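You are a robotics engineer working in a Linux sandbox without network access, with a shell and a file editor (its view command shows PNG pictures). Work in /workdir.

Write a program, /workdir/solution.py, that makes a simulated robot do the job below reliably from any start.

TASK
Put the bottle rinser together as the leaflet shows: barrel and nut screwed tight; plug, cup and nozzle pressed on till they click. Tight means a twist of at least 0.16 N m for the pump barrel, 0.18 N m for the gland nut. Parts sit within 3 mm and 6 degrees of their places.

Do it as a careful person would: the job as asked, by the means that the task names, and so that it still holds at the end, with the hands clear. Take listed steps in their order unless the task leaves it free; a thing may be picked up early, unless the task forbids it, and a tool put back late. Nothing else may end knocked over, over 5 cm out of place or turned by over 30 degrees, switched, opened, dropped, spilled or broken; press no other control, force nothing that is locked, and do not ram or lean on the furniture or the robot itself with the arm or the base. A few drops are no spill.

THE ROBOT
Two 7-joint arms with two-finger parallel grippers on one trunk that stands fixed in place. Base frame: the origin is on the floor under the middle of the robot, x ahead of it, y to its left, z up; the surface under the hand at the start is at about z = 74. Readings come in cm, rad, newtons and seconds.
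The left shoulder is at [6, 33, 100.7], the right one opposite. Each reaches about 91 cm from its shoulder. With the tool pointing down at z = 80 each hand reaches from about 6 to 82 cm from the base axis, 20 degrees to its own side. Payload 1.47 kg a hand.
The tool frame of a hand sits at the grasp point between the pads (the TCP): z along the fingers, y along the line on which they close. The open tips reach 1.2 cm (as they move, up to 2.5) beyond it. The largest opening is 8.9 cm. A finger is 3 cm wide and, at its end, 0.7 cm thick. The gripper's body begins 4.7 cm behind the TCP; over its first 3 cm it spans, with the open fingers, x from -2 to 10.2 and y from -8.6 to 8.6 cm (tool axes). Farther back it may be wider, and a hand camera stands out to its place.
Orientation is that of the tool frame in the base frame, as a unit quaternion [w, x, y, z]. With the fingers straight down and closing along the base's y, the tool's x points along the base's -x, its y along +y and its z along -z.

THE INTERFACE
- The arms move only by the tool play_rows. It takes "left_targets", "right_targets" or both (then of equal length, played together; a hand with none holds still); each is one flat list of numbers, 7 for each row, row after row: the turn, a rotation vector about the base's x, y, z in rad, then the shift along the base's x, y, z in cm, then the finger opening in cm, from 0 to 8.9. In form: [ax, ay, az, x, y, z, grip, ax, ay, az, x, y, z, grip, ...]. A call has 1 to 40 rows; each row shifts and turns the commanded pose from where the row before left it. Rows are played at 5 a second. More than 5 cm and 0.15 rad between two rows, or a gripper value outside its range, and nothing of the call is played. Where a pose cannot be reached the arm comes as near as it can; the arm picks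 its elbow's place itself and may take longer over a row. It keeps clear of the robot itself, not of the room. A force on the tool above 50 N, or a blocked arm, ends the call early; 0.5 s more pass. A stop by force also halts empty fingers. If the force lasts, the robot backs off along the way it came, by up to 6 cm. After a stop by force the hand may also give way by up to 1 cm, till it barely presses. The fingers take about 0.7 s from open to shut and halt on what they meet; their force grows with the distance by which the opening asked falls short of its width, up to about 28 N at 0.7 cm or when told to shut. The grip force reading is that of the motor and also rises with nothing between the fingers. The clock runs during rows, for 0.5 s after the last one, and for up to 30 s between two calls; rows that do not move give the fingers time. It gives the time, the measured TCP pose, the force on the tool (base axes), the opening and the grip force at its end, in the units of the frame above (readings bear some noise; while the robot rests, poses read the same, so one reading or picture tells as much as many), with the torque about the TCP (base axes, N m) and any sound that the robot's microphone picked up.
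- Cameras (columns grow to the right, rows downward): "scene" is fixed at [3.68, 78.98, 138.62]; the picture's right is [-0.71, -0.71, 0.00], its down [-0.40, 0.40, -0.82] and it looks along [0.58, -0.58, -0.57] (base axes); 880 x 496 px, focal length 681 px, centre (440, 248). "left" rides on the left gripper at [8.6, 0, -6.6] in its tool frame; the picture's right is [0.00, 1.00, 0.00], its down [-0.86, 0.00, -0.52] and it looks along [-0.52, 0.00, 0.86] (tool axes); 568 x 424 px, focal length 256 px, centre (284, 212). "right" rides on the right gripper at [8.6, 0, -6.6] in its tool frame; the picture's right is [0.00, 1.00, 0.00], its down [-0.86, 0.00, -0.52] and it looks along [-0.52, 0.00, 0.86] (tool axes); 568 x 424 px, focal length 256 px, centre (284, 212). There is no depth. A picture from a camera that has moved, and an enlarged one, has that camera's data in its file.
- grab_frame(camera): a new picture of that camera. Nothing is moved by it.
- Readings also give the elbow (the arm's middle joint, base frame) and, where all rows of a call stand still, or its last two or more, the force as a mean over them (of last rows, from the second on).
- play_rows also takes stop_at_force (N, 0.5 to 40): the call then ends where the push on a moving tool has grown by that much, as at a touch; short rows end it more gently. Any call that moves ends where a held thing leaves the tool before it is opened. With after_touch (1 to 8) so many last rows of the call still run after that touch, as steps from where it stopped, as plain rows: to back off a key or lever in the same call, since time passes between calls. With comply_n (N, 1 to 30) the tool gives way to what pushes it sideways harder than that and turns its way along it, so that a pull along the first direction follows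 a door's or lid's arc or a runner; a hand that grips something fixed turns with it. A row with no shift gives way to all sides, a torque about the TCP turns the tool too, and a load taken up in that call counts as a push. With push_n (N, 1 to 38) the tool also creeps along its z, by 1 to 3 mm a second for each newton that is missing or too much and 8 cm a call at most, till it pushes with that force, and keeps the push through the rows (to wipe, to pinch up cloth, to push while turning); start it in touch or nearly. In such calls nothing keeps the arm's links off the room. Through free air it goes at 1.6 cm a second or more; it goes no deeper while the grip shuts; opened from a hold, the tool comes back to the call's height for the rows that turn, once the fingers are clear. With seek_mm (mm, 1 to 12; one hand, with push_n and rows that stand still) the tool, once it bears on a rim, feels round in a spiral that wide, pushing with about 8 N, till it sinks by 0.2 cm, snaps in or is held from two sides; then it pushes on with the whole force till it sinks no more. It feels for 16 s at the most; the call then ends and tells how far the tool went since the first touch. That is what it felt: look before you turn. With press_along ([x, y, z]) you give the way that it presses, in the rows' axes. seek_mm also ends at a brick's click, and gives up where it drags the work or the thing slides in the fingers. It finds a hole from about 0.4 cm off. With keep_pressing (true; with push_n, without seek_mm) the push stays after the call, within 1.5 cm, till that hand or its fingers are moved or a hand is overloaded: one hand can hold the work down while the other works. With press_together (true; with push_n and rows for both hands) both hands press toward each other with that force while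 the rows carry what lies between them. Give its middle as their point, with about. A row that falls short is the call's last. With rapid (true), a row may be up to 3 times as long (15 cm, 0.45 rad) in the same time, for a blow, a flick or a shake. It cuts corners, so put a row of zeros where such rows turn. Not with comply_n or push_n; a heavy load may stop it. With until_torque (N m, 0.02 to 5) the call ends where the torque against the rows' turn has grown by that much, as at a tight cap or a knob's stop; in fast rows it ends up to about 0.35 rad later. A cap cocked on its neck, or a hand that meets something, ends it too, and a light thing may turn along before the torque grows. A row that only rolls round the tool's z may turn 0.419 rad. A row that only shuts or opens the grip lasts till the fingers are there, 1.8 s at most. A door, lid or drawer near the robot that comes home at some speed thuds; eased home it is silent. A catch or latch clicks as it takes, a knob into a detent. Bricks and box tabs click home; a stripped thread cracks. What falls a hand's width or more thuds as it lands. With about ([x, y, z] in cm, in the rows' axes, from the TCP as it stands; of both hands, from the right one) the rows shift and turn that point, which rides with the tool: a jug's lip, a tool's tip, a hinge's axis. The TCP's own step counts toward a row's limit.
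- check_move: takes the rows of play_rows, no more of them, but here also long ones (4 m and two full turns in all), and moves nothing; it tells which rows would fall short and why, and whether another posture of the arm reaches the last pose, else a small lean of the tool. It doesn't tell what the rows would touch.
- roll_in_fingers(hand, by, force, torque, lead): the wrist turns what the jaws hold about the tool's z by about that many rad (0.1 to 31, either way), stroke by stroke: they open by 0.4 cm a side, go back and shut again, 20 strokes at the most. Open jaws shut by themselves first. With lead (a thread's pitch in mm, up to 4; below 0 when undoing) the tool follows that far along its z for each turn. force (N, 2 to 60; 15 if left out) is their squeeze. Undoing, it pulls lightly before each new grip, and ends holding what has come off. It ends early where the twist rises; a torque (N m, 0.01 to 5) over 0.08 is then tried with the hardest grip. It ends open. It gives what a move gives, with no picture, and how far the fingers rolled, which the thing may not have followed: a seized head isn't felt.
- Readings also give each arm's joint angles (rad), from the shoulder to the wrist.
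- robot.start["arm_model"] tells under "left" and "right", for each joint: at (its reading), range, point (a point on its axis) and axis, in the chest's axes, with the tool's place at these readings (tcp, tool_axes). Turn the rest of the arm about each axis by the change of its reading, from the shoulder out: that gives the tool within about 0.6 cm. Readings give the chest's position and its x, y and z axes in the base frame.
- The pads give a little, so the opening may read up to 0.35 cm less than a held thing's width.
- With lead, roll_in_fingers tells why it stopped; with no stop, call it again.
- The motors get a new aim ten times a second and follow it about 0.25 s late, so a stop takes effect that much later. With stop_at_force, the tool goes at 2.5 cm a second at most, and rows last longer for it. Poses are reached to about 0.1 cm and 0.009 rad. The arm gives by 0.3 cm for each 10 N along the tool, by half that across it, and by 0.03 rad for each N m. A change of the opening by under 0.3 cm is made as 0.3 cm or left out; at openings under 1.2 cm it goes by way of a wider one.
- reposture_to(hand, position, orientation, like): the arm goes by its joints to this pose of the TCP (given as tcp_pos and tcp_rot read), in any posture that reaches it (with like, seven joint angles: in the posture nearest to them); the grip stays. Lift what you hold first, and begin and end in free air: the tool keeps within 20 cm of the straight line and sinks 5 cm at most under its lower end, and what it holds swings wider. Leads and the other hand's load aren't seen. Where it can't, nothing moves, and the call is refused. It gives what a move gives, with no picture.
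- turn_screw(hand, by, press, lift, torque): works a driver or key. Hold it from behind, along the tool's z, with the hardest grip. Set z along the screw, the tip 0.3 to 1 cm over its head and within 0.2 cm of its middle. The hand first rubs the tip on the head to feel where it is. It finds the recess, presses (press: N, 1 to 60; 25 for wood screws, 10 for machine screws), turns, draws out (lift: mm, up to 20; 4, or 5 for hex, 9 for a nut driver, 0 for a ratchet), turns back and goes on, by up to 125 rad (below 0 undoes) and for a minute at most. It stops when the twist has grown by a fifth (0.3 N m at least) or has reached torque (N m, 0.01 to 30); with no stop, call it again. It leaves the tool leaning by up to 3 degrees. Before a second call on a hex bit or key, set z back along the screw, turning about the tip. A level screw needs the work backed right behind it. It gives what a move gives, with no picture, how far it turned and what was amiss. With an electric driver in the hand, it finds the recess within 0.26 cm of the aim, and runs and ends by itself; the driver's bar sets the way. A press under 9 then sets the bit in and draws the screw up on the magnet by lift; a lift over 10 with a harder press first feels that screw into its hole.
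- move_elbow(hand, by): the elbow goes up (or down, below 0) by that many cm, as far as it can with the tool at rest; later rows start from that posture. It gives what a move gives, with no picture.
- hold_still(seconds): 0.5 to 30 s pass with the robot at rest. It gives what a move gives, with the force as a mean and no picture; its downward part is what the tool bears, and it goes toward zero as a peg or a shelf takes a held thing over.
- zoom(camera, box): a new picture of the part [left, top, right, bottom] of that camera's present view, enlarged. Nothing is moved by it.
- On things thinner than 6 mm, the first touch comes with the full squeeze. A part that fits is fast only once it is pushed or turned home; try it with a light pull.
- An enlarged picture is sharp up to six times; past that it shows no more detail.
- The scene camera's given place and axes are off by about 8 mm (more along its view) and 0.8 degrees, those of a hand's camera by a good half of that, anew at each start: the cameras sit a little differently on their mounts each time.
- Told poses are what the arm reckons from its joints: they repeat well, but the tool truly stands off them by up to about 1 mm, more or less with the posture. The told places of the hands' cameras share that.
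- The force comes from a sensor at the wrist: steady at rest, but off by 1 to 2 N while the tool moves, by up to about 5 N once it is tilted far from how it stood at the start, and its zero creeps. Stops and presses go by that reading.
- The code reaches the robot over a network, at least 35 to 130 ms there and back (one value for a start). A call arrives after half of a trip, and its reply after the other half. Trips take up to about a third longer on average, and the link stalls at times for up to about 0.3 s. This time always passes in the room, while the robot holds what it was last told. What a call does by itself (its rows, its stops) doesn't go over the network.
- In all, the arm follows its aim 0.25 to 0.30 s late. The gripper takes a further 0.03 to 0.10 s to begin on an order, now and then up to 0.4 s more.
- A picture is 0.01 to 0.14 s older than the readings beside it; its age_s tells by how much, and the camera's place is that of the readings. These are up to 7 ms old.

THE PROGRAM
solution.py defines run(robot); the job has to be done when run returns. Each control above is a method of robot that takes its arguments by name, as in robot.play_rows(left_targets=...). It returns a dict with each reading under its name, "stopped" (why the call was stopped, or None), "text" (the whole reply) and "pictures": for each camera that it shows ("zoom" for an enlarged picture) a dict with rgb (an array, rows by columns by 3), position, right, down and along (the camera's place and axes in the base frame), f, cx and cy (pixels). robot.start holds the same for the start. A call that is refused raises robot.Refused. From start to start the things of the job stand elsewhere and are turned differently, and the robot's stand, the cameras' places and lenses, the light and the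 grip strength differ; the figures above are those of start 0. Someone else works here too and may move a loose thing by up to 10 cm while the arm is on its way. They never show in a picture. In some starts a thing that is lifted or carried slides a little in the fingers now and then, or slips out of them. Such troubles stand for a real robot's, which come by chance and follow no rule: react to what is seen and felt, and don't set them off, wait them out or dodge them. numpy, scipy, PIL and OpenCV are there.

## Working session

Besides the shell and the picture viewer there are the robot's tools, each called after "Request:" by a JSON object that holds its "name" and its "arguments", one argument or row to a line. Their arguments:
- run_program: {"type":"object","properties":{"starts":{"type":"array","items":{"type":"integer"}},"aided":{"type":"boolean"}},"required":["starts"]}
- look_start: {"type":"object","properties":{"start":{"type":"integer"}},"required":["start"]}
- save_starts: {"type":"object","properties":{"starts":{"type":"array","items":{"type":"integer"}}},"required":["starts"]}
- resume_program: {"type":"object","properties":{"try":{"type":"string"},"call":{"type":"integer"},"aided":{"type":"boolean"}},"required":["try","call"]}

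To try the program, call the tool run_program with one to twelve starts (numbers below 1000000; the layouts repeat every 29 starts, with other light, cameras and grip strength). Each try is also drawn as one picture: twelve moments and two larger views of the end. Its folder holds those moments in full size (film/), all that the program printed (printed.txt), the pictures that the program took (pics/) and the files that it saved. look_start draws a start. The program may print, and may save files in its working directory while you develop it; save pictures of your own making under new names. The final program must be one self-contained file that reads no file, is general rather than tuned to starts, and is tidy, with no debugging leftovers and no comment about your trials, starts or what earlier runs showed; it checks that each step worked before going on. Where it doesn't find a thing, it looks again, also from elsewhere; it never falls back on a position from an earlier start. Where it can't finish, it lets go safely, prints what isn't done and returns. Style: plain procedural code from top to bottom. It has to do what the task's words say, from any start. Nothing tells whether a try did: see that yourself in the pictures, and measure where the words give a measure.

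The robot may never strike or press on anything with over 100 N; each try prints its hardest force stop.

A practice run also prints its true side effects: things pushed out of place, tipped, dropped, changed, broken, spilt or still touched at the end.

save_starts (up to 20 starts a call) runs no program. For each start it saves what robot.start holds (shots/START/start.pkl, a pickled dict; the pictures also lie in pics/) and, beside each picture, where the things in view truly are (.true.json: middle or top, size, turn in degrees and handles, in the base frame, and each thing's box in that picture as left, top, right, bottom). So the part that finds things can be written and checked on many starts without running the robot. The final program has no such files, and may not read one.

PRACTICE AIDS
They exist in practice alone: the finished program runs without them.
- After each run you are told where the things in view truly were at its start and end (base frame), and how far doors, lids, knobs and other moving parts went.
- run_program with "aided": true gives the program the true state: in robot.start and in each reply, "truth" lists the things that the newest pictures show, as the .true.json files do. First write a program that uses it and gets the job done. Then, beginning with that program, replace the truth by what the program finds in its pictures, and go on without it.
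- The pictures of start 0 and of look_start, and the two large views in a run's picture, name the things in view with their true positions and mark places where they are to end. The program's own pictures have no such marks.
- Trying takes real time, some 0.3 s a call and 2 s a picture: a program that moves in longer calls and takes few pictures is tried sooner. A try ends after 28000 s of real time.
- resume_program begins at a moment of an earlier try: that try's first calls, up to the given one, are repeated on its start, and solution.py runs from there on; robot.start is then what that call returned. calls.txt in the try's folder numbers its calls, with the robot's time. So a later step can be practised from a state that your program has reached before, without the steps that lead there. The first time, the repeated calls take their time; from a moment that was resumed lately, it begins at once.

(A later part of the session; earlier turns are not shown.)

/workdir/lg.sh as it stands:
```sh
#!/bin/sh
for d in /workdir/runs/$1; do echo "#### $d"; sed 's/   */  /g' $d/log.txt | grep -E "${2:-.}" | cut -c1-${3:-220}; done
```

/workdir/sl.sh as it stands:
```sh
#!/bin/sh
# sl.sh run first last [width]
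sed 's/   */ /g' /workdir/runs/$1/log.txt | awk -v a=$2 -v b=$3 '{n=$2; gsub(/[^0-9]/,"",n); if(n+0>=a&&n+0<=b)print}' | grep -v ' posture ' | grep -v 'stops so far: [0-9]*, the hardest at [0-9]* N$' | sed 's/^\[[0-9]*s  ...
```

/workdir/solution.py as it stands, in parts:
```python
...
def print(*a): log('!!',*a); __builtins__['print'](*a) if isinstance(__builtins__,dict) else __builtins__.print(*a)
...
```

Request:
{"name": "resume_program", "arguments": {
  "try": "044_start68",
  "call": 453,
  "aided": true
}}

```text
start 68: the program ran to its end; ended at 896 s after 128 calls; force stops 0; side effects: none; picture: runs/045_start68/film.png
truly, at the start (base frame, cm): rinser bowl middle [62.5, 6.7, 77.0], turned 103.0 degrees; strainer ring middle [44.9, 36.3, 75.2], turned 151.0 degrees; seal ring middle [53.2, 26.5, 75.2], turned 90.0 degrees; valve ball middle [60.2, -35.5, 74.7], turned 160.0 degrees; spring middle [59.2, -9.4, 77.2], turned -67.0 degrees; plunger middle [73.5, -19.0, 79.7], turned 90.0 degrees; guide bush middle [58.7, -16.8, 76.1], turned -169.0 degrees; drip grid middle [68.5, 31.5, 76.2], turned 90.0 degrees; drain plug middle [52.7, -18.8, 76.3], turned -175.0 degrees; pump barrel middle [77.0, -8.4, 78.7], turned -175.0 degrees; gland nut middle [65.8, -32.2, 75.6], turned 129.0 degrees; bottle cup middle [77.2, -28.6, 76.8], turned -35.0 degrees; spray nozzle middle [62.4, -22.4, 76.3], turned -89.0 degrees
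truly, at the end (base frame, cm): rinser bowl middle [36.7, 0.7, 77.0], turned 83.0 degrees; strainer ring middle [36.7, 0.6, 76.0], turned 75.0 degrees; seal ring middle [36.8, 0.7, 75.6], turned 55.0 degrees; valve ball middle [36.8, 0.7, 77.5], turned -158.0 degrees; spring middle [36.6, 0.7, 79.4], turned -57.0 degrees; plunger middle [73.5, -19.0, 79.7], turned 90.0 degrees; guide bush middle [58.7, -16.8, 76.1], turned -169.0 degrees; drip grid middle [68.5, 31.5, 76.2], turned 90.0 degrees; drain plug middle [39.3, 5.4, 76.0], turned -135.0 degrees; pump barrel middle [36.7, 0.7, 79.7], turned -102.0 degrees; gland nut middle [65.8, -32.2, 75.6], turned 129.0 degrees; bottle cup middle [77.2, -28.6, 76.8], turned -35.0 degrees; spray nozzle middle [62.4, -22.4, 76.3], turned -89.0 degrees; pump board middle [63.5, -19.0, 75.2], turned -90.0 degrees; grid board middle [64.0, 31.5, 74.8], turned -90.0 degrees
```

```bash
cd /workdir && ./lg.sh 045_start68 'parts|look|== |!!|bore' 200; ./lg.sh '044_start*' '!!|CRASH|tighten|fell|False' 170 | grep -v "start68" | grep -v "did not close on the ball"
```

```text
#### /workdir/runs/045_start68
[720s #453] == drop_in ball cpu 1
[735s #461]  look spring None scores []
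[773s #498]  parts 9s grid[68 31] cup[77 -29] bush[59 -17] plunger[74 -19] nut[66 -32] nozzle[62 -23] spring[59 -9] ball[60 -36] missing []
[790s #504]  look spring [59.26 -9.48 75.00] t0.0 err[0.06 -0.08 0.05] tt0 scores [0.94 0.09 0.09]
[799s #510]  look ball [60.15 -35.50 74.00] t0.0 err[-0.05 -0.00 0.00] tt0 scores [0.63 0.04 0.03]
[842s #542]  bore ball True
[842s #542] == drop_in spring cpu 11
[851s #548]  look spring [59.27 -9.48 75.00] t0.0 err[0.07 -0.08 0.05] tt0 scores [0.93 0.04]
[896s #581]  bore spring True
#### /workdir/runs/044_start58
[114s #69] !! the bowl is no longer where it was
[595s #395]  tighten 0.28 [0.00 0.20 0.26 0.28 -0.01] z [0.0 0.0 -0.0 -0.0 -0.0]
[1019s #701]  tighten 0.24 [0.00 0.16 0.20 0.22 0.23 0.21 0.23 0.25 0.22 0.21 0.21 0.01] z [0.0 -0.0 -0.0 -0.1 -0.1 -0.2 -0.2 -0.2 -0.3 -0.3 -0.4 -0.4]
[1300s #910] !! The rinser is together.
#### /workdir/runs/044_start59
[517s #338]  caught barrel False [0.57 0.31] [73.98 74.58]
[517s #338]  enter barrel [0. 0.] False [-0.02 -0.07 4.70] t0.1 F [0.2 0.6 0.3]
[688s #440]  tighten 0.28 [0.00 0.10 0.18 0.21 0.23 0.26 0.23 0.28 -0.01] z [0.0 -0.1 -0.1 -0.1 -0.1 -0.1 -0.1 -0.1 -0.1]
[1147s #755]  tighten 0.23 [0.00 0.18 0.20 0.21 0.22 0.24 0.22 0.27 0.04] z [0.0 -0.0 -0.0 -0.1 -0.1 -0.2 -0.2 -0.3 -0.3]
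[1431s #967] !! The rinser is together.
#### /workdir/runs/044_start60
[697s #469]  tighten 0.28 [0.00 0.14 0.18 0.22 0.22 0.24 0.28 -0.01] z [0.0 -0.0 -0.0 -0.0 -0.0 -0.0 -0.0 -0.0]
[937s #663]  caught nut False [0.64 0.36] [73.99 74.61]
[937s #663]  enter nut [0. 0.] False [0.01 -0.05 10.65] t0.3 F [-0.6 -0.9 -0.5]
[1107s #776]  tighten 0.16 [0.00 0.04 0.04 0.02 0.00 0.04 0.04 0.14 0.15 0.16 0.17 0.01] z [0.0 -0.0 -0.0 -0.0 -0.0 -0.0 -0.0 -0.1 -0.1 -0.1 -0.1 -0.1]
[1130s #798]  tighten 0.26 [0.00 0.20 0.24 0.25 0.27 0.02] z [0.0 -0.1 -0.1 -0.1 -0.2 -0.2]
[1344s #959] !! The rinser is together.
#### /workdir/runs/044_start61
[660s #423]  tighten 0.28 [0.00 0.18 0.21 0.22 0.26 0.25 0.23 0.28 0.00] z [0.0 -0.0 -0.0 -0.0 -0.0 -0.0 -0.0 -0.0 -0.0]
[1090s #716]  tighten 0.28 [0.00 0.21 0.20 0.24 0.24 0.25 0.26 0.23 0.29 0.00] z [0.0 -0.1 -0.1 -0.2 -0.2 -0.2 -0.3 -0.3 -0.3 -0.3]
[1114s #732] !! the fingers met something on their way to the grid
[1370s #914] !! The rinser is together.
#### /workdir/runs/044_start62
[654s #404]  tighten 0.27 [0.00 0.23 0.27 0.00] z [0.0 -0.0 -0.0 -0.0]
[1096s #719]  tighten 0.23 [0.00 0.12 0.12 0.15 0.15 0.18 0.18 0.16 0.20 0.23 0.22 -0.01] z [0.0 -0.1 -0.1 -0.1 -0.2 -0.2 -0.2 -0.3 -0.3 -0.4 -0.4 -0.4]
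[1325s #886] !! The rinser is together.
#### /workdir/runs/044_start65
[244s #148] !! the left hand was stopped: stopped in row 11 (left hand): the held thing left the tool; the commanded pose is now the measured one
[245s #149]  fell strainer [39.96 9.76 83.12] t0.7 loose
[707s #462]  tighten 0.29 [0.00 0.22 0.23 0.26 0.29 -0.01] z [0.0 0.0 0.0 0.0 0.0 0.0]
[1151s #759]  tighten 0.27 [0.00 0.17 0.21 0.20 0.23 0.25 0.24 0.27 0.29 0.03] z [0.0 0.0 0.0 -0.0 -0.1 -0.1 -0.2 -0.2 -0.2 -0.2]
[1312s #874] !! the nozzle is no longer where it was
[1397s #942] !! The rinser is together.
#### /workdir/runs/044_start66
[587s #401]  tighten 0.28 [0.00 0.20 0.19 0.20 0.13 0.10 0.23 0.26 0.28 0.00] z [0.0 0.0 -0.0 -0.0 -0.1 -0.2 -0.2 -0.2 -0.2 -0.2]
[1044s #713]  tighten 0.02 [0.00 0.01 0.02 0.02 0.03 0.02 0.03 0.03 0.03 0.06 0.06 0.05] z [0.0 -0.0 -0.1 -0.1 -0.1 -0.1 -0.1 -0.1 -0.2 -0.1 -0.2 -0.1]
[1095s #759]  tighten 0.23 [0.00 0.14 0.19 0.21 0.23 0.23 0.25 0.23 0.22 0.21 0.23 0.03] z [0.0 -0.0 -0.0 -0.0 -0.0 -0.1 -0.1 -0.2 -0.2 -0.3 -0.4 -0.4]
[1302s #917] !! The rinser is together.
[720s #451]  tighten 0.28 [0.00 0.16 0.19 0.21 0.24 0.25 0.28 -0.01] z [0.0 0.0 0.0 -0.0 -0.0 -0.0 -0.0 -0.0]
[971s #633] !! Not fitted: ball, spring, plunger, bush, nut, grid, cup, nozzle
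#### /workdir/runs/044_start69
[620s #418]  tighten 0.29 [0.00 0.17 0.12 0.08 0.22 0.25 0.29 -0.00] z [0.0 -0.0 -0.0 -0.1 -0.1 -0.1 -0.1 -0.1]
[1036s #717]  tighten 0.26 [0.00 0.18 0.16 0.20 0.26 0.26 0.22 0.21 0.24 0.27 0.22 0.01] z [0.0 -0.0 -0.1 -0.1 -0.1 -0.1 -0.1 -0.2 -0.2 -0.3 -0.4 -0.4]
[1306s #910] !! The rinser is together.
#### /workdir/runs/044_start72
[620s #413]  tighten 0.28 [0.00 0.19 0.22 0.23 0.29 0.01] z [0.0 0.0 0.0 0.0 0.0 0.0]
[1053s #708]  tighten 0.24 [0.00 0.18 0.16 0.16 0.20 0.18 0.20 0.23 0.23 0.25 0.22 0.01] z [0.0 -0.0 -0.0 -0.1 -0.1 -0.1 -0.2 -0.2 -0.2 -0.3 -0.3 -0.3]
[1272s #860] !! The rinser is together.
```

```bash
cd /workdir && for d in runs/03[789]_* runs/04[24]_*; do echo -n "$(basename $d): "; grep -E "tighten [0-9-]|== screw_on" $d/log.txt | sed 's/.*== screw_on \([a-z]*\).*/\1/; s/.*tighten \([-0-9.]*\).*/\1/' | tr '\n' ' '; grep -m1 "held barrel" $d/log.txt | awk '{print "grip",$7}'; done 2>/dev/null; cat src/a_head.py | head -60
```

```text
037_start1: barrel 0.29 nut 0.21 0.24 grip 27.6
037_start10: barrel 0.27 nut 0.25 grip 26.9
037_start11: barrel 0.27 nut 0.26 grip 27.5
037_start12: barrel 0.30 nut 0.26 grip 28.1
037_start3: 037_start4: barrel 0.26 nut 0.27 grip 28.3
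037_start5: barrel 0.04 0.28 nut 0.04 0.21 0.27 grip 28.0
037_start7: barrel 0.27 nut 0.22 grip 28.1
037_start8: barrel 0.28 nut 0.27 grip 27.6
037_start9: barrel 038_start13: barrel 0.28 nut 0.00 0.00 0.04 0.21 0.26 grip 27.8
038_start14: barrel grip 26.7
038_start15: barrel 0.26 nut 0.25 grip 27.7
038_start16: barrel 0.27 nut 0.26 grip 26.5
038_start17: barrel 0.28 nut 0.23 grip 27.6
038_start18: barrel 0.29 nut 0.25 grip 27.8
038_start19: barrel 0.28 nut 0.26 grip 26.8
038_start3: 038_start6: barrel 0.29 nut 0.03 0.02 0.03 0.17 0.24 grip 28.2
038_start9: barrel 0.26 nut 0.26 grip 25.9
039_start29: barrel grip 27.8
039_start30: barrel 0.28 nut grip 28.1
039_start31: barrel 0.27 grip 27.8
039_start32: barrel 0.30 grip 26.7
039_start33: 039_start36: barrel 0.28 nut 0.28 grip 27.8
039_start37: barrel 0.28 nut 0.28 grip 27.3
039_start39: 039_start40: barrel 0.26 nut 0.25 grip 27.7
039_start43: barrel 0.27 nut 0.26 grip 27.6
042_start34: barrel 0.32 nut 0.27 grip 28.1
042_start35: barrel 0.27 nut 0.22 grip 26.0
042_start38: barrel 0.28 nut 0.30 grip 26.8
042_start41: barrel 0.27 nut 0.19 0.28 grip 27.8
042_start42: barrel 0.27 nut 0.25 grip 27.8
042_start44: barrel 0.27 nut 0.24 grip 27.2
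042_start45: barrel 0.28 nut 0.26 grip 27.7
042_start46: barrel 0.28 grip 27.6
042_start47: barrel 0.29 nut 0.26 grip 28.3
042_start48: barrel 0.27 nut 0.01 0.22 0.28 grip 28.0
044_start58: barrel 0.28 nut 0.24 grip 25.4
044_start59: barrel 0.28 nut 0.23 grip 27.7
044_start60: barrel 0.28 nut 0.16 0.26 grip 27.6
044_start61: barrel 0.28 nut 0.28 grip 27.7
044_start62: barrel 0.27 nut 0.23 grip 28.4
044_start65: barrel 0.29 nut 0.27 grip 27.7
044_start66: barrel 0.28 nut 0.02 0.23 grip 26.9
044_start68: barrel 0.28 grip 28.1
044_start69: barrel 0.29 nut 0.26 grip 28.1
044_start72: barrel 0.28 nut 0.24 grip 28.1
"""Puts the bottle rinser together in the order of its leaflet.

Lengths are in cm, angles in rad, forces in N. A pose is a 4 x 4 matrix; a part's pose has its
origin in the middle of its foot and its z along its axis.
"""
import heapq
from functools import cache
from itertools import chain, islice, permutations
from types import SimpleNamespace

import cv2
import numpy as np
from scipy.spatial.transform import Rotation

HANDS = ("left", "right")
SIDE = {"left": 1, "right": -1}
UP = np.array([0.0, 0.0, 1.0])
OPEN = 8.9
TABLE = 74.0
CAMERA_AXES = Rotation.from_euler("zy", [90, -31.146], degrees=True).as_matrix()

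# Sections of the parts as (radius, height), running counter-clockwise round the material.
SECTIONS = {
    "bowl": [(0, 0), (.5, 0), (.5, .3), (7.3, .3), (7.78, .8), (8.68, 5.7), (8.98, 5.7), (8.98, 6), (8.38, 6),
             (7.45, 1.0), (7.2, .8), (2.2, .8), (2.2, 1.22), (2.07, 1.35), (1.09, 1.35),
             (1.09, 3.15), (1.03, 3.2), (0, 2.8)],
    "drain": [(.6, 0), (1, 0), (1, .8), (.7, .8), (.6, .7)],
    "strainer": [(2.305, 0), (2.695, 0), (2.695, 2.4), (2.305, 2.4)],
    "plug": [(0, 0), (.48, 0), (.565, .1), (.565, .7), (.898, .7), (.898, 2.29), (.82, 2.37),
             (0, 2.37)],
    "seal": [(1.193, 0), (1.798, 0), (1.798, .45), (1.745, .5), (1.193, .5)],
    "barrel": [(1.16, 0), (1.71, 0), (1.71, 2.3), (1.71, 6.22), (1.42, 6.22), (1.42, 7.5),
               (1.27, 7.5), (1.16, 7.39)],
    "ball": [(.7 * np.sin(a), .7 - .7 * np.cos(a)) for a in np.linspace(0, np.pi, 7)],
    "spring": [(.9, 0), (1.075, 0), (1.075, 4.5), (.9, 4.5)],
    "plunger": [(0, 0), (1.11, 0), (1.11, .87), (.598, .87), (.598, 4.7), (.445, 4.7),
                (.445, 9.38), (.32, 9.48), (0, 9.48)],
    "bush": [(.665, 0), (1.112, 0), (1.112, .6), (1.456, .6), (1.456, .81), (1.405, .86),
             (.905, .86), (.905, 2.13), (.855, 2.18), (.665, 2.18)],
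    "nut": [(1.69, 0), (2.05, 0), (2.103, 1.53), (2.05, 1.58), (.975, 1.58), (.975, 1.23),
            (1.57, 1.23), (1.57, .19)],
    "grid": [(7.56, 0), (8.2, 0), (8.2, .6), (8.96, .6), (8.96, .93), (7.56, .93)],
    "hub": [(2.34, .6), (2.75, .6), (2.75, 2.38), (2.34, 2.38)],
    "cup": [(.49, 0), (.955, 0), (.955, 1.2), (2.703, 2.41), (2.703, 3.62), (2.446, 3.62),
            (2.446, 2.58), (.49, 1.41)],
    "nozzle": [(0, 0), (.853, 0), (.853, 1.77), (.4, 2.6), (.149, 2.6), (0, 2.6)],
}
SECTIONS = {name: np.array(s + s[:1], float).round(4) for name, s in SECTIONS.items()}

COLOURS = {"bowl": "red", "cup": "red", "seal": "orange", "plunger": "yellow", "bush": "green",
           "strainer": "blue", "nut": "blue", "plug": "black", "nozzle": "black", "grid": "white",
           "barrel": "white", "spring": "steel", "ball": "steel"}
BOARDS = {"pump board": (28, 25), "grid board": (29, 22)}
# The boards' pegs and rings as (x, y, radius, height, radius of the hole).
PEGS = {"pump board": [(10, 8.5, 1, 1.15, 0), (10, 0, 1.61, .85, 1.2), (10, -8.5, .4, 1.4, 0),
                       (0, 8.5, .3, .5, 0), (-10, 8.5, 1.03, .5, .63), (-10, 0, 1, .1, .6),
                       (-10, -8.5, .66, 1.4, 0)],
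        "grid board": [(-10.85, -5, .93, .7, 0)]}
LEAFLET = np.array([(13.4, -21, 26.5), (0, -21, 0), (0, 21, 0), (13.4, 21, 26.5)])
```

```bash
cd /workdir && ./sl.sh 044_start61 718 770 | cut -c1-200; ./sl.sh 044_start65 130 200 | cut -c1-200
```

```text
[#718] screwed nut [-0.02 0.01 8.52] t0.0 0.72 [35.19 3.69]
[#718] == lay_in grid cpu 49
[#726] look grid [68.48 36.50 75.00] t0.0 err[-0.02 0.00 -0.01] tt0 scores [0.95 0.11 0.04]
[#726] take grid left pitch -0.65 lean 37 roll -0 clear 0.60 [1.96 0.00 3.24]
[#731]  left {'saf': 6} [68.33 36.12 79.56]  4 touch
[#732] !! the fingers met something on their way to the grid
[#747] look grid [62.52 39.86 75.00] t0.0 err[0.01 -0.04 -0.01] tt0 scores [0.95 0.86 0.13]
[#747] take grid left pitch -0.65 lean 37 roll -0 clear 0.60 [1.96 0.00 3.24]
[#757] held grid gap 5.41 28.0 moved [0.03 0.00 0.03] -0.0deg agree [0.70 0.25 0.31 0.32 0.29 0.28 0.28 0.24 0.22 0.17 0.36 0.22]
[#761] held grid gap 5.41 26.8 moved [-0.00 -0.00 -0.00] -0.0deg agree [0.73 0.27 0.33 0.33 0.30 0.29 0.30 0.24 0.22 0.18 0.40 0.25]
[#761] hover grid bowl moved [0.00 0.00] 0.25
[#762] guide grid [-0.00 0.01] [0.54 0.38 0.47 0.54 0.36 0.33]
[#767]  left {'saf': 3} [35.27 3.34 83.34]  12 touch
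[#768] enter grid [0. 0.] True [-0.01 -0.00 5.47] t0.1 F [-2.5 -0.8 1.3]

[#136] look strainer [50.03 39.91 74.00] t0.0 err[-0.07 0.01 0.00] tt0 scores [0.82]
[#136] take strainer left pitch -0.00 lean 0 roll 0 clear 0.60 [0.00 0.00 3.00]
[#146] held strainer gap 5.31 28.1 moved [-0.01 -0.01 -0.01] 0.0deg agree [0.71 0.25 0.25 0.20 0.20 0.17 0.16 0.16 0.16 0.16 0.15 0.17 0.25 0.25]
[#148]  left {} [40.03 9.75 86.12]  11 the held thing left the tool
[#148] !! the left hand was stopped:  11 the held thing left the tool
[#149] fell strainer [39.96 9.76 83.12] t0.7 loose
[#163] look strainer [41.68 15.28 74.00] t0.0 err[-0.02 -0.02 0.00] tt0 scores [0.89]
[#163] take strainer left pitch -0.00 lean 0 roll 0 clear 0.60 [0.00 0.00 3.00]
[#174] held strainer gap 5.31 27.8 moved [-0.02 -0.00 -0.02] 0.0deg agree [0.75 0.26 0.25 0.23 0.23 0.19 0.17 0.18 0.17 0.18 0.17 0.18 0.25 0.28]
[#179] held strainer gap 5.31 27.5 moved [-0.00 -0.00 -0.00] 0.0deg agree [0.73 0.29 0.30 0.28 0.21 0.22 0.19 0.18 0.18 0.17 0.18 0.18 0.19 0.27 0.32]
[#180] hover strainer bowl moved [-0.02 0.02] 0.57
```

```bash
cd /workdir && cat src/b_arm.py src/e_room.py
```

```text
# ---------------------------------------------------------------- arms

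def call(control, **arguments):
    reply = getattr(rig.robot, control)(**arguments)
    rig.reading.update(reply)
    rig.clicks += "snap" in reply["text"]
    return reply


def tool_pose(hand):
    w, x, y, z = rig.reading[hand + "_tcp_rot"]
    return frame(rig.reading[hand + "_tcp_pos"], Rotation.from_quat([x, y, z, w]).as_matrix())


def opening_of(hand):
    return rig.reading[hand + "_finger_gap"]


def joints_of(hand):
    return np.array(rig.reading[hand + "_joint angles"])


def shoulder_of(hand):
    return carry(rig.chest, rig.arms[hand]["point"][0])


def arm_pose(hand, joints):
    """The tool's pose, and a point on and the direction of each joint's axis."""
    arm = rig.arms[hand]
    axes, origin = rig.chest[:3, :3], rig.chest[:3, 3]
    points, directions = [], []
    for point, axis, change in zip(arm["point"], arm["axis"], joints - arm["at"]):
        points.append(origin + axes @ point)
        directions.append(axes @ axis)
        axes = axes @ turn(axis * change)
        origin = points[-1] - axes @ point
    tool = frame(origin + axes @ arm["tcp"], axes @ arm["tool_axes"].T)
    return tool, np.array(points), np.array(directions)


def flange_of(hand, tool):
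    """The way from the shoulder to the wrist."""
    return tool[:3, 3] - 24.7 * tool[:3, 2] - shoulder_of(hand)


def within_reach(hand, tool):
    return np.linalg.norm(flange_of(hand, tool)) < 73


def posture_for(hand, goal):
    """Joint angles with the elbow up that reach the goal with room to spare, or None."""
    arm = rig.arms[hand]
    sense = np.sign(arm["axis"][0][2])
    flange = flange_of(hand, goal)
    if not within_reach(hand, goal):
        return None
    joints = np.array([sense * np.arctan2(flange[1], flange[0]), 0.4, 0, 1.6, 0, 1.1, 0])
    axes = arm_pose(hand, joints)[0][:3, :3]
    joints[6] = sense * np.arctan2(goal[:3, 0] @ axes[:, 1], goal[:3, 0] @ axes[:, 0])
    for _ in range(30):
        tool, points, directions = arm_pose(hand, joints)
        error = np.r_[goal[:3, 3] - tool[:3, 3], 20 * turn_vector(goal[:3, :3] @ tool[:3, :3].T)]
        if np.abs(error).max() < 0.02:
            break
        slopes = np.r_[np.cross(directions, tool[:3, 3] - points).T, 20 * directions.T]
        eased = slopes * [1, 1, 0.02, 1, 0.2, 1, 1]
        step = eased.T @ np.linalg.solve(slopes @ eased.T + 0.1 * np.eye(6), error)
        joints += step * min(1, 0.4 / max(np.abs(step).max(), 1e-9))
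    else:
        return None
    joints[6] = (joints[6] + np.pi) % (2 * np.pi) - np.pi
    spare = np.minimum(joints - arm["range"][:, 0], arm["range"][:, 1] - joints)
    if spare.min() < 0.15 or joints[3] < 0.7 or abs(joints[4]) > 1.9:
        return None
    return joints


def difference(pose, other):
    """The turn and the shift that take the other pose to this one."""
    return np.r_[turn_vector(pose[:3, :3] @ other[:3, :3].T), pose[:3, 3] - other[:3, 3]]


def after_row(pose, row):
    return frame(pose[:3, 3] + row[3:6], turn(row[:3]) @ pose[:3, :3])


def rows_through(hand, poses, step):
    rows, last = [], rig.aim[hand]
    for pose in poses:
        change = difference(pose, last)
        count = max(np.linalg.norm(change[3:]) / step, np.linalg.norm(change[:3]) / 0.14, 1)
        count = int(np.ceil(count))
        rows += [np.r_[change / count, rig.grip[hand]]] * count
        last = pose
    return rows


def reset_aim(hand):
    rig.aim[hand], rig.aim_weight[hand] = tool_pose(hand), 0.5


def play(hand, rows, **options):
    """Plays rows of one hand and keeps track of the pose that the arm aims at."""
    for first in range(0, len(rows), 40):
        batch = rows[first:first + 40]
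        reply = call("play_rows", **{hand + "_targets": np.ravel(batch).tolist()}, **options)
        for row in batch:
            rig.aim[hand] = after_row(rig.aim[hand], row)
        off = np.linalg.norm(difference(tool_pose(hand), rig.aim[hand]) * np.repeat([15, 1], 3))
        if reply["stopped"] or "push_n" in options or off > 0.7:
            reset_aim(hand)
        if reply["stopped"]:
            break
    return reply


def move(hand, goal, step=3.5, **options):
    return play(hand, rows_through(hand, [goal], step), **options)


def rest(hand, seconds=0.5):
    """Lets the arm settle; gives the force on the tool. The readings refine the arm's aim."""
    force = np.array(call("hold_still", seconds=seconds)[hand + "_mean force"])
    rig.aim_weight[hand] = min(rig.aim_weight[hand] + 1, 4)
    off = difference(tool_pose(hand), rig.aim[hand])
    rig.aim[hand] = after_row(rig.aim[hand], off / rig.aim_weight[hand])
    return force


def still_rows(hand, count):
    return [np.r_[np.zeros(6), rig.grip[hand]]] * count


def set_grip(hand, opening):
    rig.grip[hand] = float(np.clip(opening, 0, OPEN))
    return play(hand, still_rows(hand, 2))


def reposture(hand, goal, joints):
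    x, y, z, w = Rotation.from_matrix(goal[:3, :3]).as_quat().tolist()
    call("reposture_to", hand=hand, position=goal[:3, 3].tolist(), orientation=[w, x, y, z],
         like=joints.tolist())
    reset_aim(hand)


# ---------------------------------------------------------------- keeping clear of things

BODY_BOXES = np.array([[(-2.6, -5, -8), (2.8, 5, -4.7)], [(-3.6, -5, -13), (3.6, 5, -8)],
                       [(-5.9, -1.9, -12.1), (-3, 1.9, -7.7)], [(6.5, -2.2, -10), (11, 2.2, -5.4)],
                       [(2, -1.5, -14), (9, 1.5, -8)], [(-4.8, -4.8, -32), (4.8, 4.8, -13)]])
YAWS = np.arange(24) * np.pi / 12
NEAREST = 21


def hand_boxes(opening):
    return np.concatenate([finger_boxes(opening), BODY_BOXES])


@cache
def hand_points(opening):
    """Points all over the hand in the tool frame, closest together on the fingers."""
    clouds = []
    for low, high in hand_boxes(opening):
        spacing = np.clip(-0.2 * high[2], 0.35, 1.6)
        steps = [np.linspace(a, b, int((b - a) / spacing) + 2) for a, b in zip(low, high)]
        points = np.stack(np.meshgrid(*steps), axis=-1).reshape(-1, 3)
        clouds.append(points[((points == low) | (points == high)).any(axis=1)])
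    return np.concatenate(clouds)


def points_of(name, pose):
    return carry(pose, surface_of(name, 0.2 + 0.05 * size_of(name)))


def obstacles(but=None):
    return np.concatenate([points_of(*thing) for thing in things(but)] + [np.zeros((0, 3))])


def clearance(tool, opening, points):
    """How far the hand stays from the furniture and from these points, up to 0.6 cm."""
    local = hand_points(round(opening, 1))
    hand = carry(tool, local) + np.outer(np.where(local[:, 2] > -1, 0.12, -0.4), UP)
    hand = hand[(hand[:, 2] < TABLE + 3) | (hand[:, 0] > rig.leaflet[0, 3] - 8)]
    room = 0.0
    for margin in (0.15, 0.35, 0.6):
        if (hand[:, 2] < rig.ground[cells_of(hand + margin * CIRCLE[::8, None])]).any():
            break
        room = margin
    near = carry(inverse(tool), points)
    near = near[(np.abs(near - [2.5, 0, -14]) < [9.5, 9.5, 18]).all(axis=1), None]
    boxes = hand_boxes(opening)
    outside = np.maximum(boxes[:, 0] - near, near - boxes[:, 1]).clip(0)
    return np.linalg.norm(outside, axis=2).min(initial=room)


def rise_needed(points, margin=1.5):
    """How far these points must rise to pass over everything; below 0 if they could sink."""
    rise = (rig.ground[cells_of(points + [margin, 0, 0])] - points[:, 2]).max()
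    for name, pose in things():
        middle, cloud = middle_of(name, pose), points_of(name, pose)
        radius = np.linalg.norm(cloud[:, :2] - middle[:2], axis=1).max()
        over = np.linalg.norm(points[:, :2] - middle[:2], axis=1) < radius + margin
        rise = max(rise, cloud[:, 2].max() - points[over, 2].min(initial=1e3))
    return rise + margin


def moving_points(hand, wider):
    """Points of the hand and of what it holds, in the tool frame."""
    clouds = [hand_points(round(opening, 1))[::5] for opening in (opening_of(hand), wider)]
    return np.concatenate(clouds + ([points_of(*rig.held[hand])] if rig.held[hand] else []))


def in_range(hand, pose):
    """The pose, shifted level so that the wrist is neither too far out nor too near the trunk."""
    away = flange_of(hand, pose)
    too_far = np.linalg.norm(away[:2]) - np.sqrt(max(72 ** 2 - max(away[2], 14) ** 2, 0))
    return shifted(pose, [max(NEAREST - away[0], 0), 0, 0] - max(too_far, 0) * unit(away * [1, 1, 0]))


def way_over(hand, goal, joints, opening):
    """Poses that lead up, across over everything and down to the goal.

    The wrist turns the way that its joints allow, and does so well in front of the leaflet.
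    """
    start, first, cloud = rig.aim[hand], joints_of(hand), moving_points(hand, opening)
    distance = np.linalg.norm((goal - start)[:2, 3])
    count = int(max(np.abs(joints - first).max() / 0.25, distance / 3)) + 1
    shares = np.linspace(0, 1, count + 1)
    axes = [start[:3, :3]] + [arm_pose(hand, first + share * (joints - first))[0][:3, :3]
                              for share in shares[1:-1]] + [goal[:3, :3]]
    line = [in_range(hand, frame(start[:3, 3] + share * (goal - start)[:3, 3], turned))
            for share, turned in zip(shares, axes)]
    ways = []
    for limit in (200, 66, 56):
        way = [start] + [shifted(pose, [min(limit - pose[0, 3], 0), 0, 0]) for pose in line] + [goal]
        level = max(pose[2, 3] + rise_needed(carry(pose, cloud)) for pose in way)
        if distance > 6:
            level = max(level, TABLE + 9 - min((cloud @ turned[2]).min() for turned in axes))
        ways.append((level - 0.02 * min(limit, 76), way, level))
        if level < TABLE + 17:
            break
    _, way, level = min(ways, key=lambda option: option[0])
    way = [shifted(pose, UP * max(level - pose[2, 3], 0)) for pose in way]
    return way[:1] + [pose for last, pose in zip(way, way[1:]) if np.abs(pose - last).max() > 1e-3]


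def go(hand, poses, step=3.5, **options):
    """A move that must not be stopped."""
    if poses and play(hand, rows_through(hand, poses, step), **options)["stopped"]:
        raise Trouble(f"the {hand} hand was stopped: {rig.reading['stopped']}")


def travel(hand, goal, opening=None):
    """Takes the hand to the goal, changing its opening once it is up; the other makes room first."""
    if rig.working not in (None, hand):
        park(rig.working)
    rig.working, joints = hand, posture_for(hand, goal)
    if joints is None:
        raise Trouble(f"the {hand} hand can't reach a pose")
    opening = rig.grip[hand] if opening is None else opening
    way = way_over(hand, goal, joints, opening)
    if way[0][2, 3] > rig.aim[hand][2, 3] + 0.1:
        go(hand, way[:1], 2.5)
    rig.grip[hand] = opening
    go(hand, way[1:] or way, 3.0 if rig.held[hand] else 4.5)
    short = np.linalg.norm(difference(tool_pose(hand), way[-1]) * np.repeat([15, 1], 3))
    if short > 2 or abs(joints_of(hand)[4] - joints[4]) > 1.8:
        rise(hand, TABLE + 26)
        high = shifted(way[-1], UP * max(TABLE + 26 - way[-1][2, 3], 0))
        reposture(hand, in_range(hand, high), joints)
        go(hand, way_over(hand, goal, joints, opening))
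    if np.abs(rig.aim[hand] - goal).max() > 1e-3:
        go(hand, [goal], 2.5, **({"stop_at_force": 10} if rig.held[hand] else {}))


def rise(hand, level):
    go(hand, [shifted(rig.aim[hand], UP * max(level - rig.aim[hand][2, 3], 0))], 2.5)


def parking_pose(hand):
    return pointing_down([28, 42 * SIDE[hand], TABLE + 26], 1.4 * SIDE[hand])


def park(hand):
    """Takes the empty hand aside, and brings its elbow back if that has swung far round."""
    rig.working, pose = None, parking_pose(hand)
    travel(hand, pose, OPEN)
    if abs(joints_of(hand)[0] - posture_for(hand, pose)[0]) > 1.3:
        reposture(hand, pose, posture_for(hand, pose))
    rig.working = None


def effort(hand, tool):
    """A rough price for holding the tool so: far out, close in, across, turned round, after a change."""
    away = flange_of(hand, tool)
    facing = unit(away[:2]) @ unit(tool[:2, 0])
    return (max(np.linalg.norm(away) - 62, 0) / 30 + max(NEAREST - away[0], 0) / 8
            + max(-SIDE[hand] * tool[1, 3] - 5, 0) / 15 + 0.1 * (1 - facing) + 0.5 * (facing < -0.85)
            + 0.3 * (rig.working not in (None, hand)))


def awkwardness(joints):
    """A price for a wrist that is near the end of its turn, straight or bent backward."""
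    return max(abs(joints[6]) - 2.4, 0) + np.clip(0.3 - joints[5], 0, 0.4) + max(abs(joints[4]) - 1.2, 0)


def cheapest_first(options, surcharge):
    """Yields options, given as (price, ...), by their price plus a surcharge that is slow to
    work out; a surcharge of None rules an option out. After mishaps chance has a say, too."""
    queue = sorted((option[0] + 0.25 * rig.mishaps * rig.chance.random(), index, False)
                   for index, option in enumerate(options))
    while queue:
        price, index, final = heapq.heappop(queue)
        if final:
            yield options[index][1:]
        elif (more := surcharge(*options[index][1:])) is not None:
            heapq.heappush(queue, (price + more, index, True))


def approach_of(tool):
    """The way that is nearest to straight up and slides the pads along themselves."""
    return unit(UP - tool[2, 1] * tool[:3, 1])


def tightness(hand, tool, openings, points):
    """A price for how narrowly the hand gets to this pose, or None if it doesn't."""
    room = 1.0
    for back in (0, 1, 2.5, 5):
        room = min(room, clearance(shifted(tool, back * approach_of(tool)), openings[0], points))
        if room < 0.1:
            return None
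    joints = posture_for(hand, tool)
    if joints is None or posture_for(hand, shifted(tool, 7 * approach_of(tool))) is None:
        return None
    if clearance(tool, openings[1], np.zeros((0, 3))) < 0.1:
        return None
    return 3 * max(0.45 - room, 0) + awkwardness(joints)
```

```bash
cd /workdir && cp -r src tmp/src_045 && ./mk.sh && sed -n 60,182p src/a_head.py && cat src/c_fit.py
```

```text
rig = SimpleNamespace()
inverse = np.linalg.inv


class Trouble(Exception):
    """A step did not work out."""


class Lost(Trouble):
    """A part is gone, so trying again is of no use."""


def things(but=None):
    """The parts whose places are known, as (name, pose)."""
    fitted = [(name, shifted(rig.bowl, shift)) for name, shift in rig.fitted.items()]
    return [(name, pose) for name, pose in [*rig.loose.items(), *fitted] if name != but]


# ---------------------------------------------------------------- geometry

def unit(vectors):
    return vectors / np.maximum(np.linalg.norm(vectors, axis=-1, keepdims=True), 1e-9)


def turn(vector):
    return cv2.Rodrigues(np.array(vector, float))[0]


def turn_vector(axes):
    return Rotation.from_matrix(axes).as_rotvec()


def frame(position=(0, 0, 0), axes=np.eye(3)):
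    pose = np.eye(4)
    pose[:3, :3], pose[:3, 3] = axes, position
    return pose


def carry(pose, points):
    """Points given in the pose's frame, in the frame that the pose is given in."""
    return np.asarray(points, float) @ pose[:3, :3].T + pose[:3, 3]


def shifted(pose, shift):
    return frame(pose[:3, 3] + shift, pose[:3, :3])


def heading(azimuth):
    return np.array([np.cos(azimuth), np.sin(azimuth), 0.0])


def tipped(axis):
    """The shortest turn that takes the vertical to this axis."""
    hinge = np.cross(UP, axis) + [1e-8, 0, 0]
    return turn(hinge / np.linalg.norm(hinge) * np.arccos(np.clip(axis[2], -1, 1)))


def tilt_of(pose):
    return np.arccos(np.clip(pose[2, 2], -1, 1))


@cache
def height_of(name):
    return SECTIONS["hub" if name == "grid" else name][:, 1].max()


def radius_of(name):
    return SECTIONS[name][:, 0].max()


@cache
def size_of(name):
    """The radius of a ball round the part."""
    return np.hypot(radius_of(name), height_of(name) / 2)


@cache
def surface_of(name, spacing):
    """Points all over the part, in its own frame."""
    section, rings = SECTIONS[name], []
    if name == "grid":
        section = np.r_[section[:-1], [(2.75, 0.93)], SECTIONS["hub"][2:]]
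    for start, end in zip(section, section[1:]):
        count = int(np.linalg.norm(end - start) / spacing) + 1
        for radius, height in np.linspace(start, end, count, endpoint=False):
            angles = np.linspace(0, 2 * np.pi, int(6.3 * radius / spacing) + 1, endpoint=False)
            rings.append(np.c_[radius * np.cos(angles), radius * np.sin(angles), 0 * angles + height])
    return np.concatenate(rings)


def rim_of(board):
    return np.array([(1, 1, 0), (-1, 1, 0), (-1, -1, 0), (1, -1, 0), (1, 1, 0)]) * [*BOARDS[board], 0] / 2


def middle_of(name, pose):
    return carry(pose, UP * height_of(name) / 2)


def lowest_of(name, pose):
    radii, heights = SECTIONS[name].T
    return pose[2, 3] + (heights * pose[2, 2] - radii * np.sin(tilt_of(pose))).min()


def pointing_down(position, yaw, pitch=0.0):
    """A tool pose with the fingers down; at yaw 0 the camera is on the robot's side."""
    return frame(position, turn(UP * yaw) @ turn([0, np.pi + pitch, 0]))


def tip_reach(opening):
    """How far the finger tips stand beyond the TCP; they swing on a parallel linkage."""
    return np.sqrt(5.5 ** 2 - (opening / 2 - 0.9) ** 2) - 3.0


def finger_boxes(opening):
    """Both fingers' pads, backs and links as (low corner, high corner) in the tool frame."""
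    side, tip = opening / 2, tip_reach(opening)
    one = np.array([[(-1.5, side, tip - 3.9), (1.5, side + 0.7, tip)],
                    [(-0.9, side + 0.7, tip - 3.9), (0.9, side + 1.25, tip - 0.6)],
                    [(-1.6, side, -4.7), (1.6, side + 1.6, tip - 3.7)],
                    [(-1.6, side, -8.0), (1.6, 5.6 + 0.34 * opening, min(tip - 5.6, -3.6))]])
    return np.concatenate([one, np.sort(one * [1, -1, 1], axis=1)])


# ---------------------------------------------------------------- pictures

def camera_pose(picture):
    left, _, right = np.linalg.svd(np.array([picture[k] for k in ("right", "down", "along")]).T)
    return frame(picture["position"], left @ right)


def view_of(hand, picture):
    """A hand camera's picture with its calibrated camera and the tool's pose."""
    tool = frame(rig.reading[hand + "_tcp_pos"], camera_pose(picture)[:3, :3] @ CAMERA_AXES.T)
    return SimpleNamespace(hand=hand, rgb=picture["rgb"], f=picture["f"], blurred={}, tool=tool,
                           centre=np.array([picture["cx"], picture["cy"]]) - 0.5,
                           camera=tool @ rig.mount[hand], opening=opening_of(hand))


def project(view, points):
    local = carry(inverse(view.camera), points)
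    return view.centre + view.f * local[..., :2] / np.maximum(local[..., 2:], 0.1)


def zoom_on(hand, middle, radius):
    """An enlarged picture that shows a ball of this radius round the middle."""
    size, f = rig.picture_size[hand], rig.focal[hand]
    local = carry(inverse(tool_pose(hand) @ rig.mount[hand]), middle)
    depth = max(local[2], 1.0)
    half = size * np.clip(f * radius * np.linalg.norm(local) / depth ** 2 / size[1], 1 / 12, 0.5)
    centre = np.clip(size / 2 + f * local[:2] / depth, half, size - half)
    box = np.clip(np.r_[centre - half, centre + half], 0, np.r_[size, size])
    return view_of(hand, call("zoom", camera=hand, box=box.tolist())["pictures"]["zoom"])


def blurred(view, sigma):
    level = int(np.clip(round(2 * np.log2(sigma / 0.7)), 0, 8))
    if level not in view.blurred:
        view.blurred[level] = cv2.GaussianBlur(view.rgb, (0, 0), 0.7 * 2 ** (level / 2))
    return view.blurred[level]


def log_colours(view, sigma, dark=4):
    return np.log(cv2.GaussianBlur(view.rgb.astype(np.float32), (0, 0), max(sigma, 0.7)) + dark)


def sample(image, pixels):
    return cv2.remap(image, pixels.astype(np.float32), None, cv2.INTER_LINEAR,
                     borderMode=cv2.BORDER_REPLICATE)


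# ---------------------------------------------------------------- fitting a part to its edges

ON_TABLE = (1, 1, 1e-4, 1e-4, 1e-4, 0.05)
SETTLED = (0.5, 0.5, 0.002, 0.001, 0.001, 0.2)
UPRIGHT = (1, 1, 1, 1e-4, 1e-4, 1e-4)
FREE = (0.5, 0.5, 0.5, 0.2, 0.2, 0.2)


def behind_section(section, points, eye):
    """Which points a body of revolution hides from the eye, all in the body's frame."""
    ray = eye - points
    rise = np.where(np.abs(ray[:, 2:]) < 1e-3, 1e-3, ray[:, 2:])
    (radius, height), (widen, climb) = section[:-1].T, np.diff(section, axis=0).T
    first, further = (height - points[:, 2:]) / rise, climb / rise
    x, y = points[:, :1] + first * ray[:, :1], points[:, 1:2] + first * ray[:, 1:2]
    dx, dy = further * ray[:, :1], further * ray[:, 1:2]
    a = dx * dx + dy * dy - widen * widen
    a = np.where(np.abs(a) < 1e-12, 1e-12, a)
    b = x * dx + y * dy - radius * widen
    square = b * b - a * (x * x + y * y - radius * radius)
    hidden = np.zeros(a.shape, bool)
    for sign in (-1, 1):
        share = (-b + sign * np.sqrt(np.maximum(square, 0))) / a
        along = first + share * further
        hidden |= (square > 0) & (share >= 0) & (share <= 1) & (along > 1e-4) & (along < 1)
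    return hidden.any(axis=1)


def behind_parts(parts, points, eye):
    hidden, rays = np.zeros(len(points), bool), unit(points - eye)
    for name, pose in parts:
        middle = middle_of(name, pose) - eye
        near = ~hidden & (middle @ middle - (rays @ middle) ** 2 < size_of(name) ** 2)
        if near.any():
            to_part = inverse(pose)
            hidden[near] = behind_section(SECTIONS[name], carry(to_part, points[near]), carry(to_part, eye))
    return hidden


def behind_fingers(view, points, margin=0.05):
    to_tool = inverse(view.tool)
    eye = carry(to_tool, view.camera[:3, 3])
    ray = (carry(to_tool, points) - eye + 1e-9)[:, None, None]
    ends = (finger_boxes(view.opening) + [[-margin], [margin]] - eye) / ray
    enter, leave = ends.min(axis=2).max(axis=2), ends.max(axis=2).min(axis=2)
    return ((enter < leave) & (enter > 0) & (enter < 1)).any(axis=1)


def section_edges(section, eye):
    """Points and directions of a body's creases and outline that the eye sees, in its frame."""
    steps = np.diff(section, axis=0)
    normals = unit(np.c_[steps[:, 1], -steps[:, 0]])
    found = []
    for index, ((radius, height), (widen, climb)) in enumerate(zip(section, steps)):
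        if radius > 0:
            angles = np.linspace(0, 2 * np.pi, int(np.clip(40 * radius, 24, 120)), endpoint=False)
            normal = unit(normals[index] + normals[index - 1] + 1e-6)
            found.append(np.c_[angles, np.tile([radius, height, *normal, 0, 1, 0],
                                               (len(angles), 1))])
        if climb > 0.2:
            cosine = (radius + widen * (eye[2] - height) / climb) / (np.hypot(*eye[:2]) + 1e-6)
            shares = np.linspace(0.1, 0.9, int(np.clip(7 * np.hypot(widen, climb), 2, 30)))
            for sign in (-1, 1) if abs(cosine) < 1 else ():
                angle = np.arctan2(eye[1], eye[0]) + sign * np.arccos(cosine)
                found.append(np.c_[np.full(len(shares), angle),
                                   section[index] + shares[:, None] * steps[index],
                                   np.tile([*normals[index], widen, 0, climb], (len(shares), 1))])
    angles, radii, heights, outward, upward, *direction = np.concatenate(found).T[:, :, None]
    out = np.c_[np.cos(angles), np.sin(angles), 0 * angles]
    points = radii * out + heights * UP
    directions = direction[0] * out + direction[1] * np.cross(UP, out) + direction[2] * UP
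    seen = ~behind_section(section, points + 0.006 * (outward * out + upward * UP), eye)
    return points[seen], unit(directions[seen])


def line_edges(corners):
    points = np.linspace(corners[:-1], corners[1:], 60, axis=1)
    return points.reshape(-1, 3), np.repeat(unit(np.diff(corners, axis=0)), 60, axis=0)


def part_edges(name, eye):
    """The edges of a part that the eye sees, in the part's frame."""
    if name == "leaflet":
        return line_edges(LEAFLET)
    if name in BOARDS:
        points, directions = line_edges(rim_of(name))
        facing = (np.cross(directions, UP) * (eye - points)).sum(axis=1) > 0
        return np.r_[points, points[facing] - UP], np.r_[directions, directions[facing]]
    if name == "ball":
        angles = np.linspace(0, 2 * np.pi, 60, endpoint=False)
        ring = np.array([heading(a) for a in angles]) @ tipped(unit(eye - 0.7 * UP)).T
        return 0.7 * (UP + ring), np.cross(unit(eye), ring)
    points, directions = section_edges(SECTIONS[name], eye)
    if name == "grid":
        more = section_edges(SECTIONS["hub"], eye)
        seen = ~behind_section(SECTIONS["hub"], points, eye) & (points[:, 2] > 0.5)
        return np.r_[points[seen], more[0]], np.r_[directions[seen], more[1]]
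    return points, directions


def edges_in(view, name, pose, others=()):
    """The part's edges in the base frame, less those that are hidden or outside the picture."""
    eye = view.camera[:3, 3]
    points, directions = part_edges(name, carry(inverse(pose), eye))
    points, directions = carry(pose, points), directions @ pose[:3, :3].T
    pixels = project(view, points)
    seen = ((pixels > 3) & (pixels < np.array(view.rgb.shape[1::-1]) - 4)).all(axis=1)
    seen &= ~behind_fingers(view, points)
    seen[seen] = ~behind_parts(others, points[seen], eye)
    return points[seen], directions[seen]


def match_edges(view, points, directions, reach):
    """Looks across each model edge for an edge of the picture, about this far.

    Gives the way across the edge in space, how far the picture's edge lies that way, and its
    strength from 0 to 1.
    """
    if not len(points):
        return np.zeros((0, 3)), np.zeros(0), np.zeros(0)
    pixels = project(view, points)
    along = unit(project(view, points + 0.01 * directions) - pixels)
    across = np.c_[-along[:, 1], along[:, 0]]
    depth = (points - view.camera[:3, 3]) @ view.camera[:3, 2]
    slope = np.c_[across * view.f, -(across * (pixels - view.centre)).sum(axis=1)]
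    slope = slope @ view.camera[:3, :3].T / depth[:, None]
    scale = np.linalg.norm(slope, axis=1)
    step = max(reach * np.median(scale) / 7, 0.5)
    offsets = np.arange(-9, 10) * step
    line = pixels[:, None] + across[:, None] * offsets[:, None]
    colours = np.mean([sample(blurred(view, 0.9 * step), line + along[:, None] * aside)
                       for aside in np.array([-1.5, 0, 1.5]) * max(step, 1.5)], axis=0)
    change = np.linalg.norm(colours[:, 2:] - colours[:, :-2], axis=2)
    before, here, after = change[:, :-2], change[:, 1:-1], change[:, 2:]
    where = offsets[2:-2] + step * (after - before) / np.maximum(4 * here - 2 * (after + before), 1e-6)
    strength = here ** 2 / (here ** 2 + 8 ** 2) * (here >= before) * (here >= after)
    best = (strength * here ** 0.3 * np.exp(-0.5 * (where / (3.5 * step)) ** 2)).argmax(axis=1)
    pick = np.arange(len(best)), best
    return slope / scale[:, None], np.where(strength[pick] > 0, where[pick], 0) / scale, strength[pick]


def robust_step(slopes, misses, strengths, reach, slack, so_far):
    """The change of the unknowns that best removes the misses, with outliers weighed down."""
    change = np.zeros(len(slack))
    for tolerance in reach * np.array([1, 0.5, 0.33, 0.33]):
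        weights = strengths / (1 + ((misses - slopes @ change) / tolerance) ** 2) ** 2 / (2 * reach) ** 2
        change = np.linalg.solve(slopes.T @ (slopes * weights[:, None]) + np.diag(slack ** -2.0),
                                 slopes.T @ (weights * misses) - so_far / slack ** 2)
    return change


def motion_slopes(points, ways, basis):
    """How far points go along their ways as they shift along and turn about the basis's axes."""
    return np.c_[ways @ basis[:3, :3], np.cross(points - basis[:3, 3], ways) @ basis[:3, :3]]


def nudge(change):
    return frame(change[:3], turn(change[3:]))


def fit(name, pose, views, reaches, slack, basis=None, others=()):
    """Moves a part's pose onto its edges in the views, looking less and less far.

    The slack says how freely it shifts along and turns about the axes of the basis.
    """
    if basis is None:
        basis = frame(middle_of(name, pose) if name in SECTIONS else pose[:3, 3])
    start, total = pose, np.zeros(6)
    for reach in np.repeat(reaches, 2):
        slopes, misses, strengths = [], [], []
        for view in views:
            points, directions = edges_in(view, name, pose, others)
            ways, miss, strength = match_edges(view, points, directions, reach)
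            slopes.append(motion_slopes(points, ways, basis @ frame(total[:3])))
            misses.append(miss)
            strengths.append(strength)
        total += robust_step(np.concatenate(slopes), np.concatenate(misses),
                             np.concatenate(strengths), reach, np.array(slack, float), total)
        pose = basis @ nudge(total) @ inverse(basis) @ start
    return pose


def agreement(name, pose, view, others=()):
    """The share of the part's visible edges that lie on an edge of the picture."""
    points, directions = edges_in(view, name, pose, others)
    if len(points) < 20:
        return 0.0
    tolerance = max(0.03, 1.2 * np.linalg.norm(pose[:3, 3] - view.camera[:3, 3]) / view.f)
    _, misses, strengths = match_edges(view, points, directions, 1.5 * tolerance)
    return float(np.mean(strengths * np.exp(-0.5 * (misses / tolerance) ** 2)))
```

```bash
cd /workdir && (python3 -m pyflakes solution.py 2>&1 | head); awk 'length>110{print FILENAME":"FNR": "length}' src/*.py; cat > tmp/unused.py <<'E'
import ast,re,collections
s=open('/workdir/solution.py').read(); t=ast.parse(s)
names=collections.Counter(n.id for n in ast.walk(t) if isinstance(n,ast.Name) and isinstance(n.ctx,ast.Load))
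for n in t.body:
    if isinstance(n,(ast.FunctionDef,ast.ClassDef)) and not names[n.name]: print('unused',n.name)
    if isinstance(n,ast.Assign):
        for x in ast.walk(n.targets[0]):
            if isinstance(x,ast.Name) and not names[x.id]: print('unused',x.id)
    if isinstance(n,(ast.Import,ast.ImportFrom)):
        for a in n.names:
            if not names[a.asname or a.name]: print('unused import',a.name)
for f in ast.walk(t):
    if isinstance(f,ast.FunctionDef):
        loads={n.id for n in ast.walk(f) if isinstance(n,ast.Name) and isinstance(n.ctx,ast.Load)}
        st={n.id for n in ast.walk(f) if isinstance(n,ast.Name) and isinstance(n.ctx,ast.Store)}|{a.arg for a in f.args.args}
        u=st-loads-{'_'}
        if u: print(f.name,'unused locals',u)
print(sorted(set(re.findall(r'rig\.(\w+)',s))))
E
python3 tmp/unused.py
```

```text
python3.13: No module named pyflakes
src/f_look.py:91: 112
src/g_handle.py:176: 112
src/g_handle.py:178: 112
src/g_handle.py:216: 111
src/h_job.py:71: 111
src/h_job.py:163: 115
src/h_job.py:295: 111
src/h_job.py:344: 112
src/h_job.py:388: 111
unused run
['aim', 'aim_weight', 'arms', 'boards', 'bowl', 'chance', 'chest', 'clicked', 'clicks', 'drain', 'fitted', 'focal', 'grip', 'ground', 'guesses', 'held', 'leaflet', 'loose', 'mishaps', 'mount', 'picture_size', 'reading', 'robot', 'surveys', 'working']
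```

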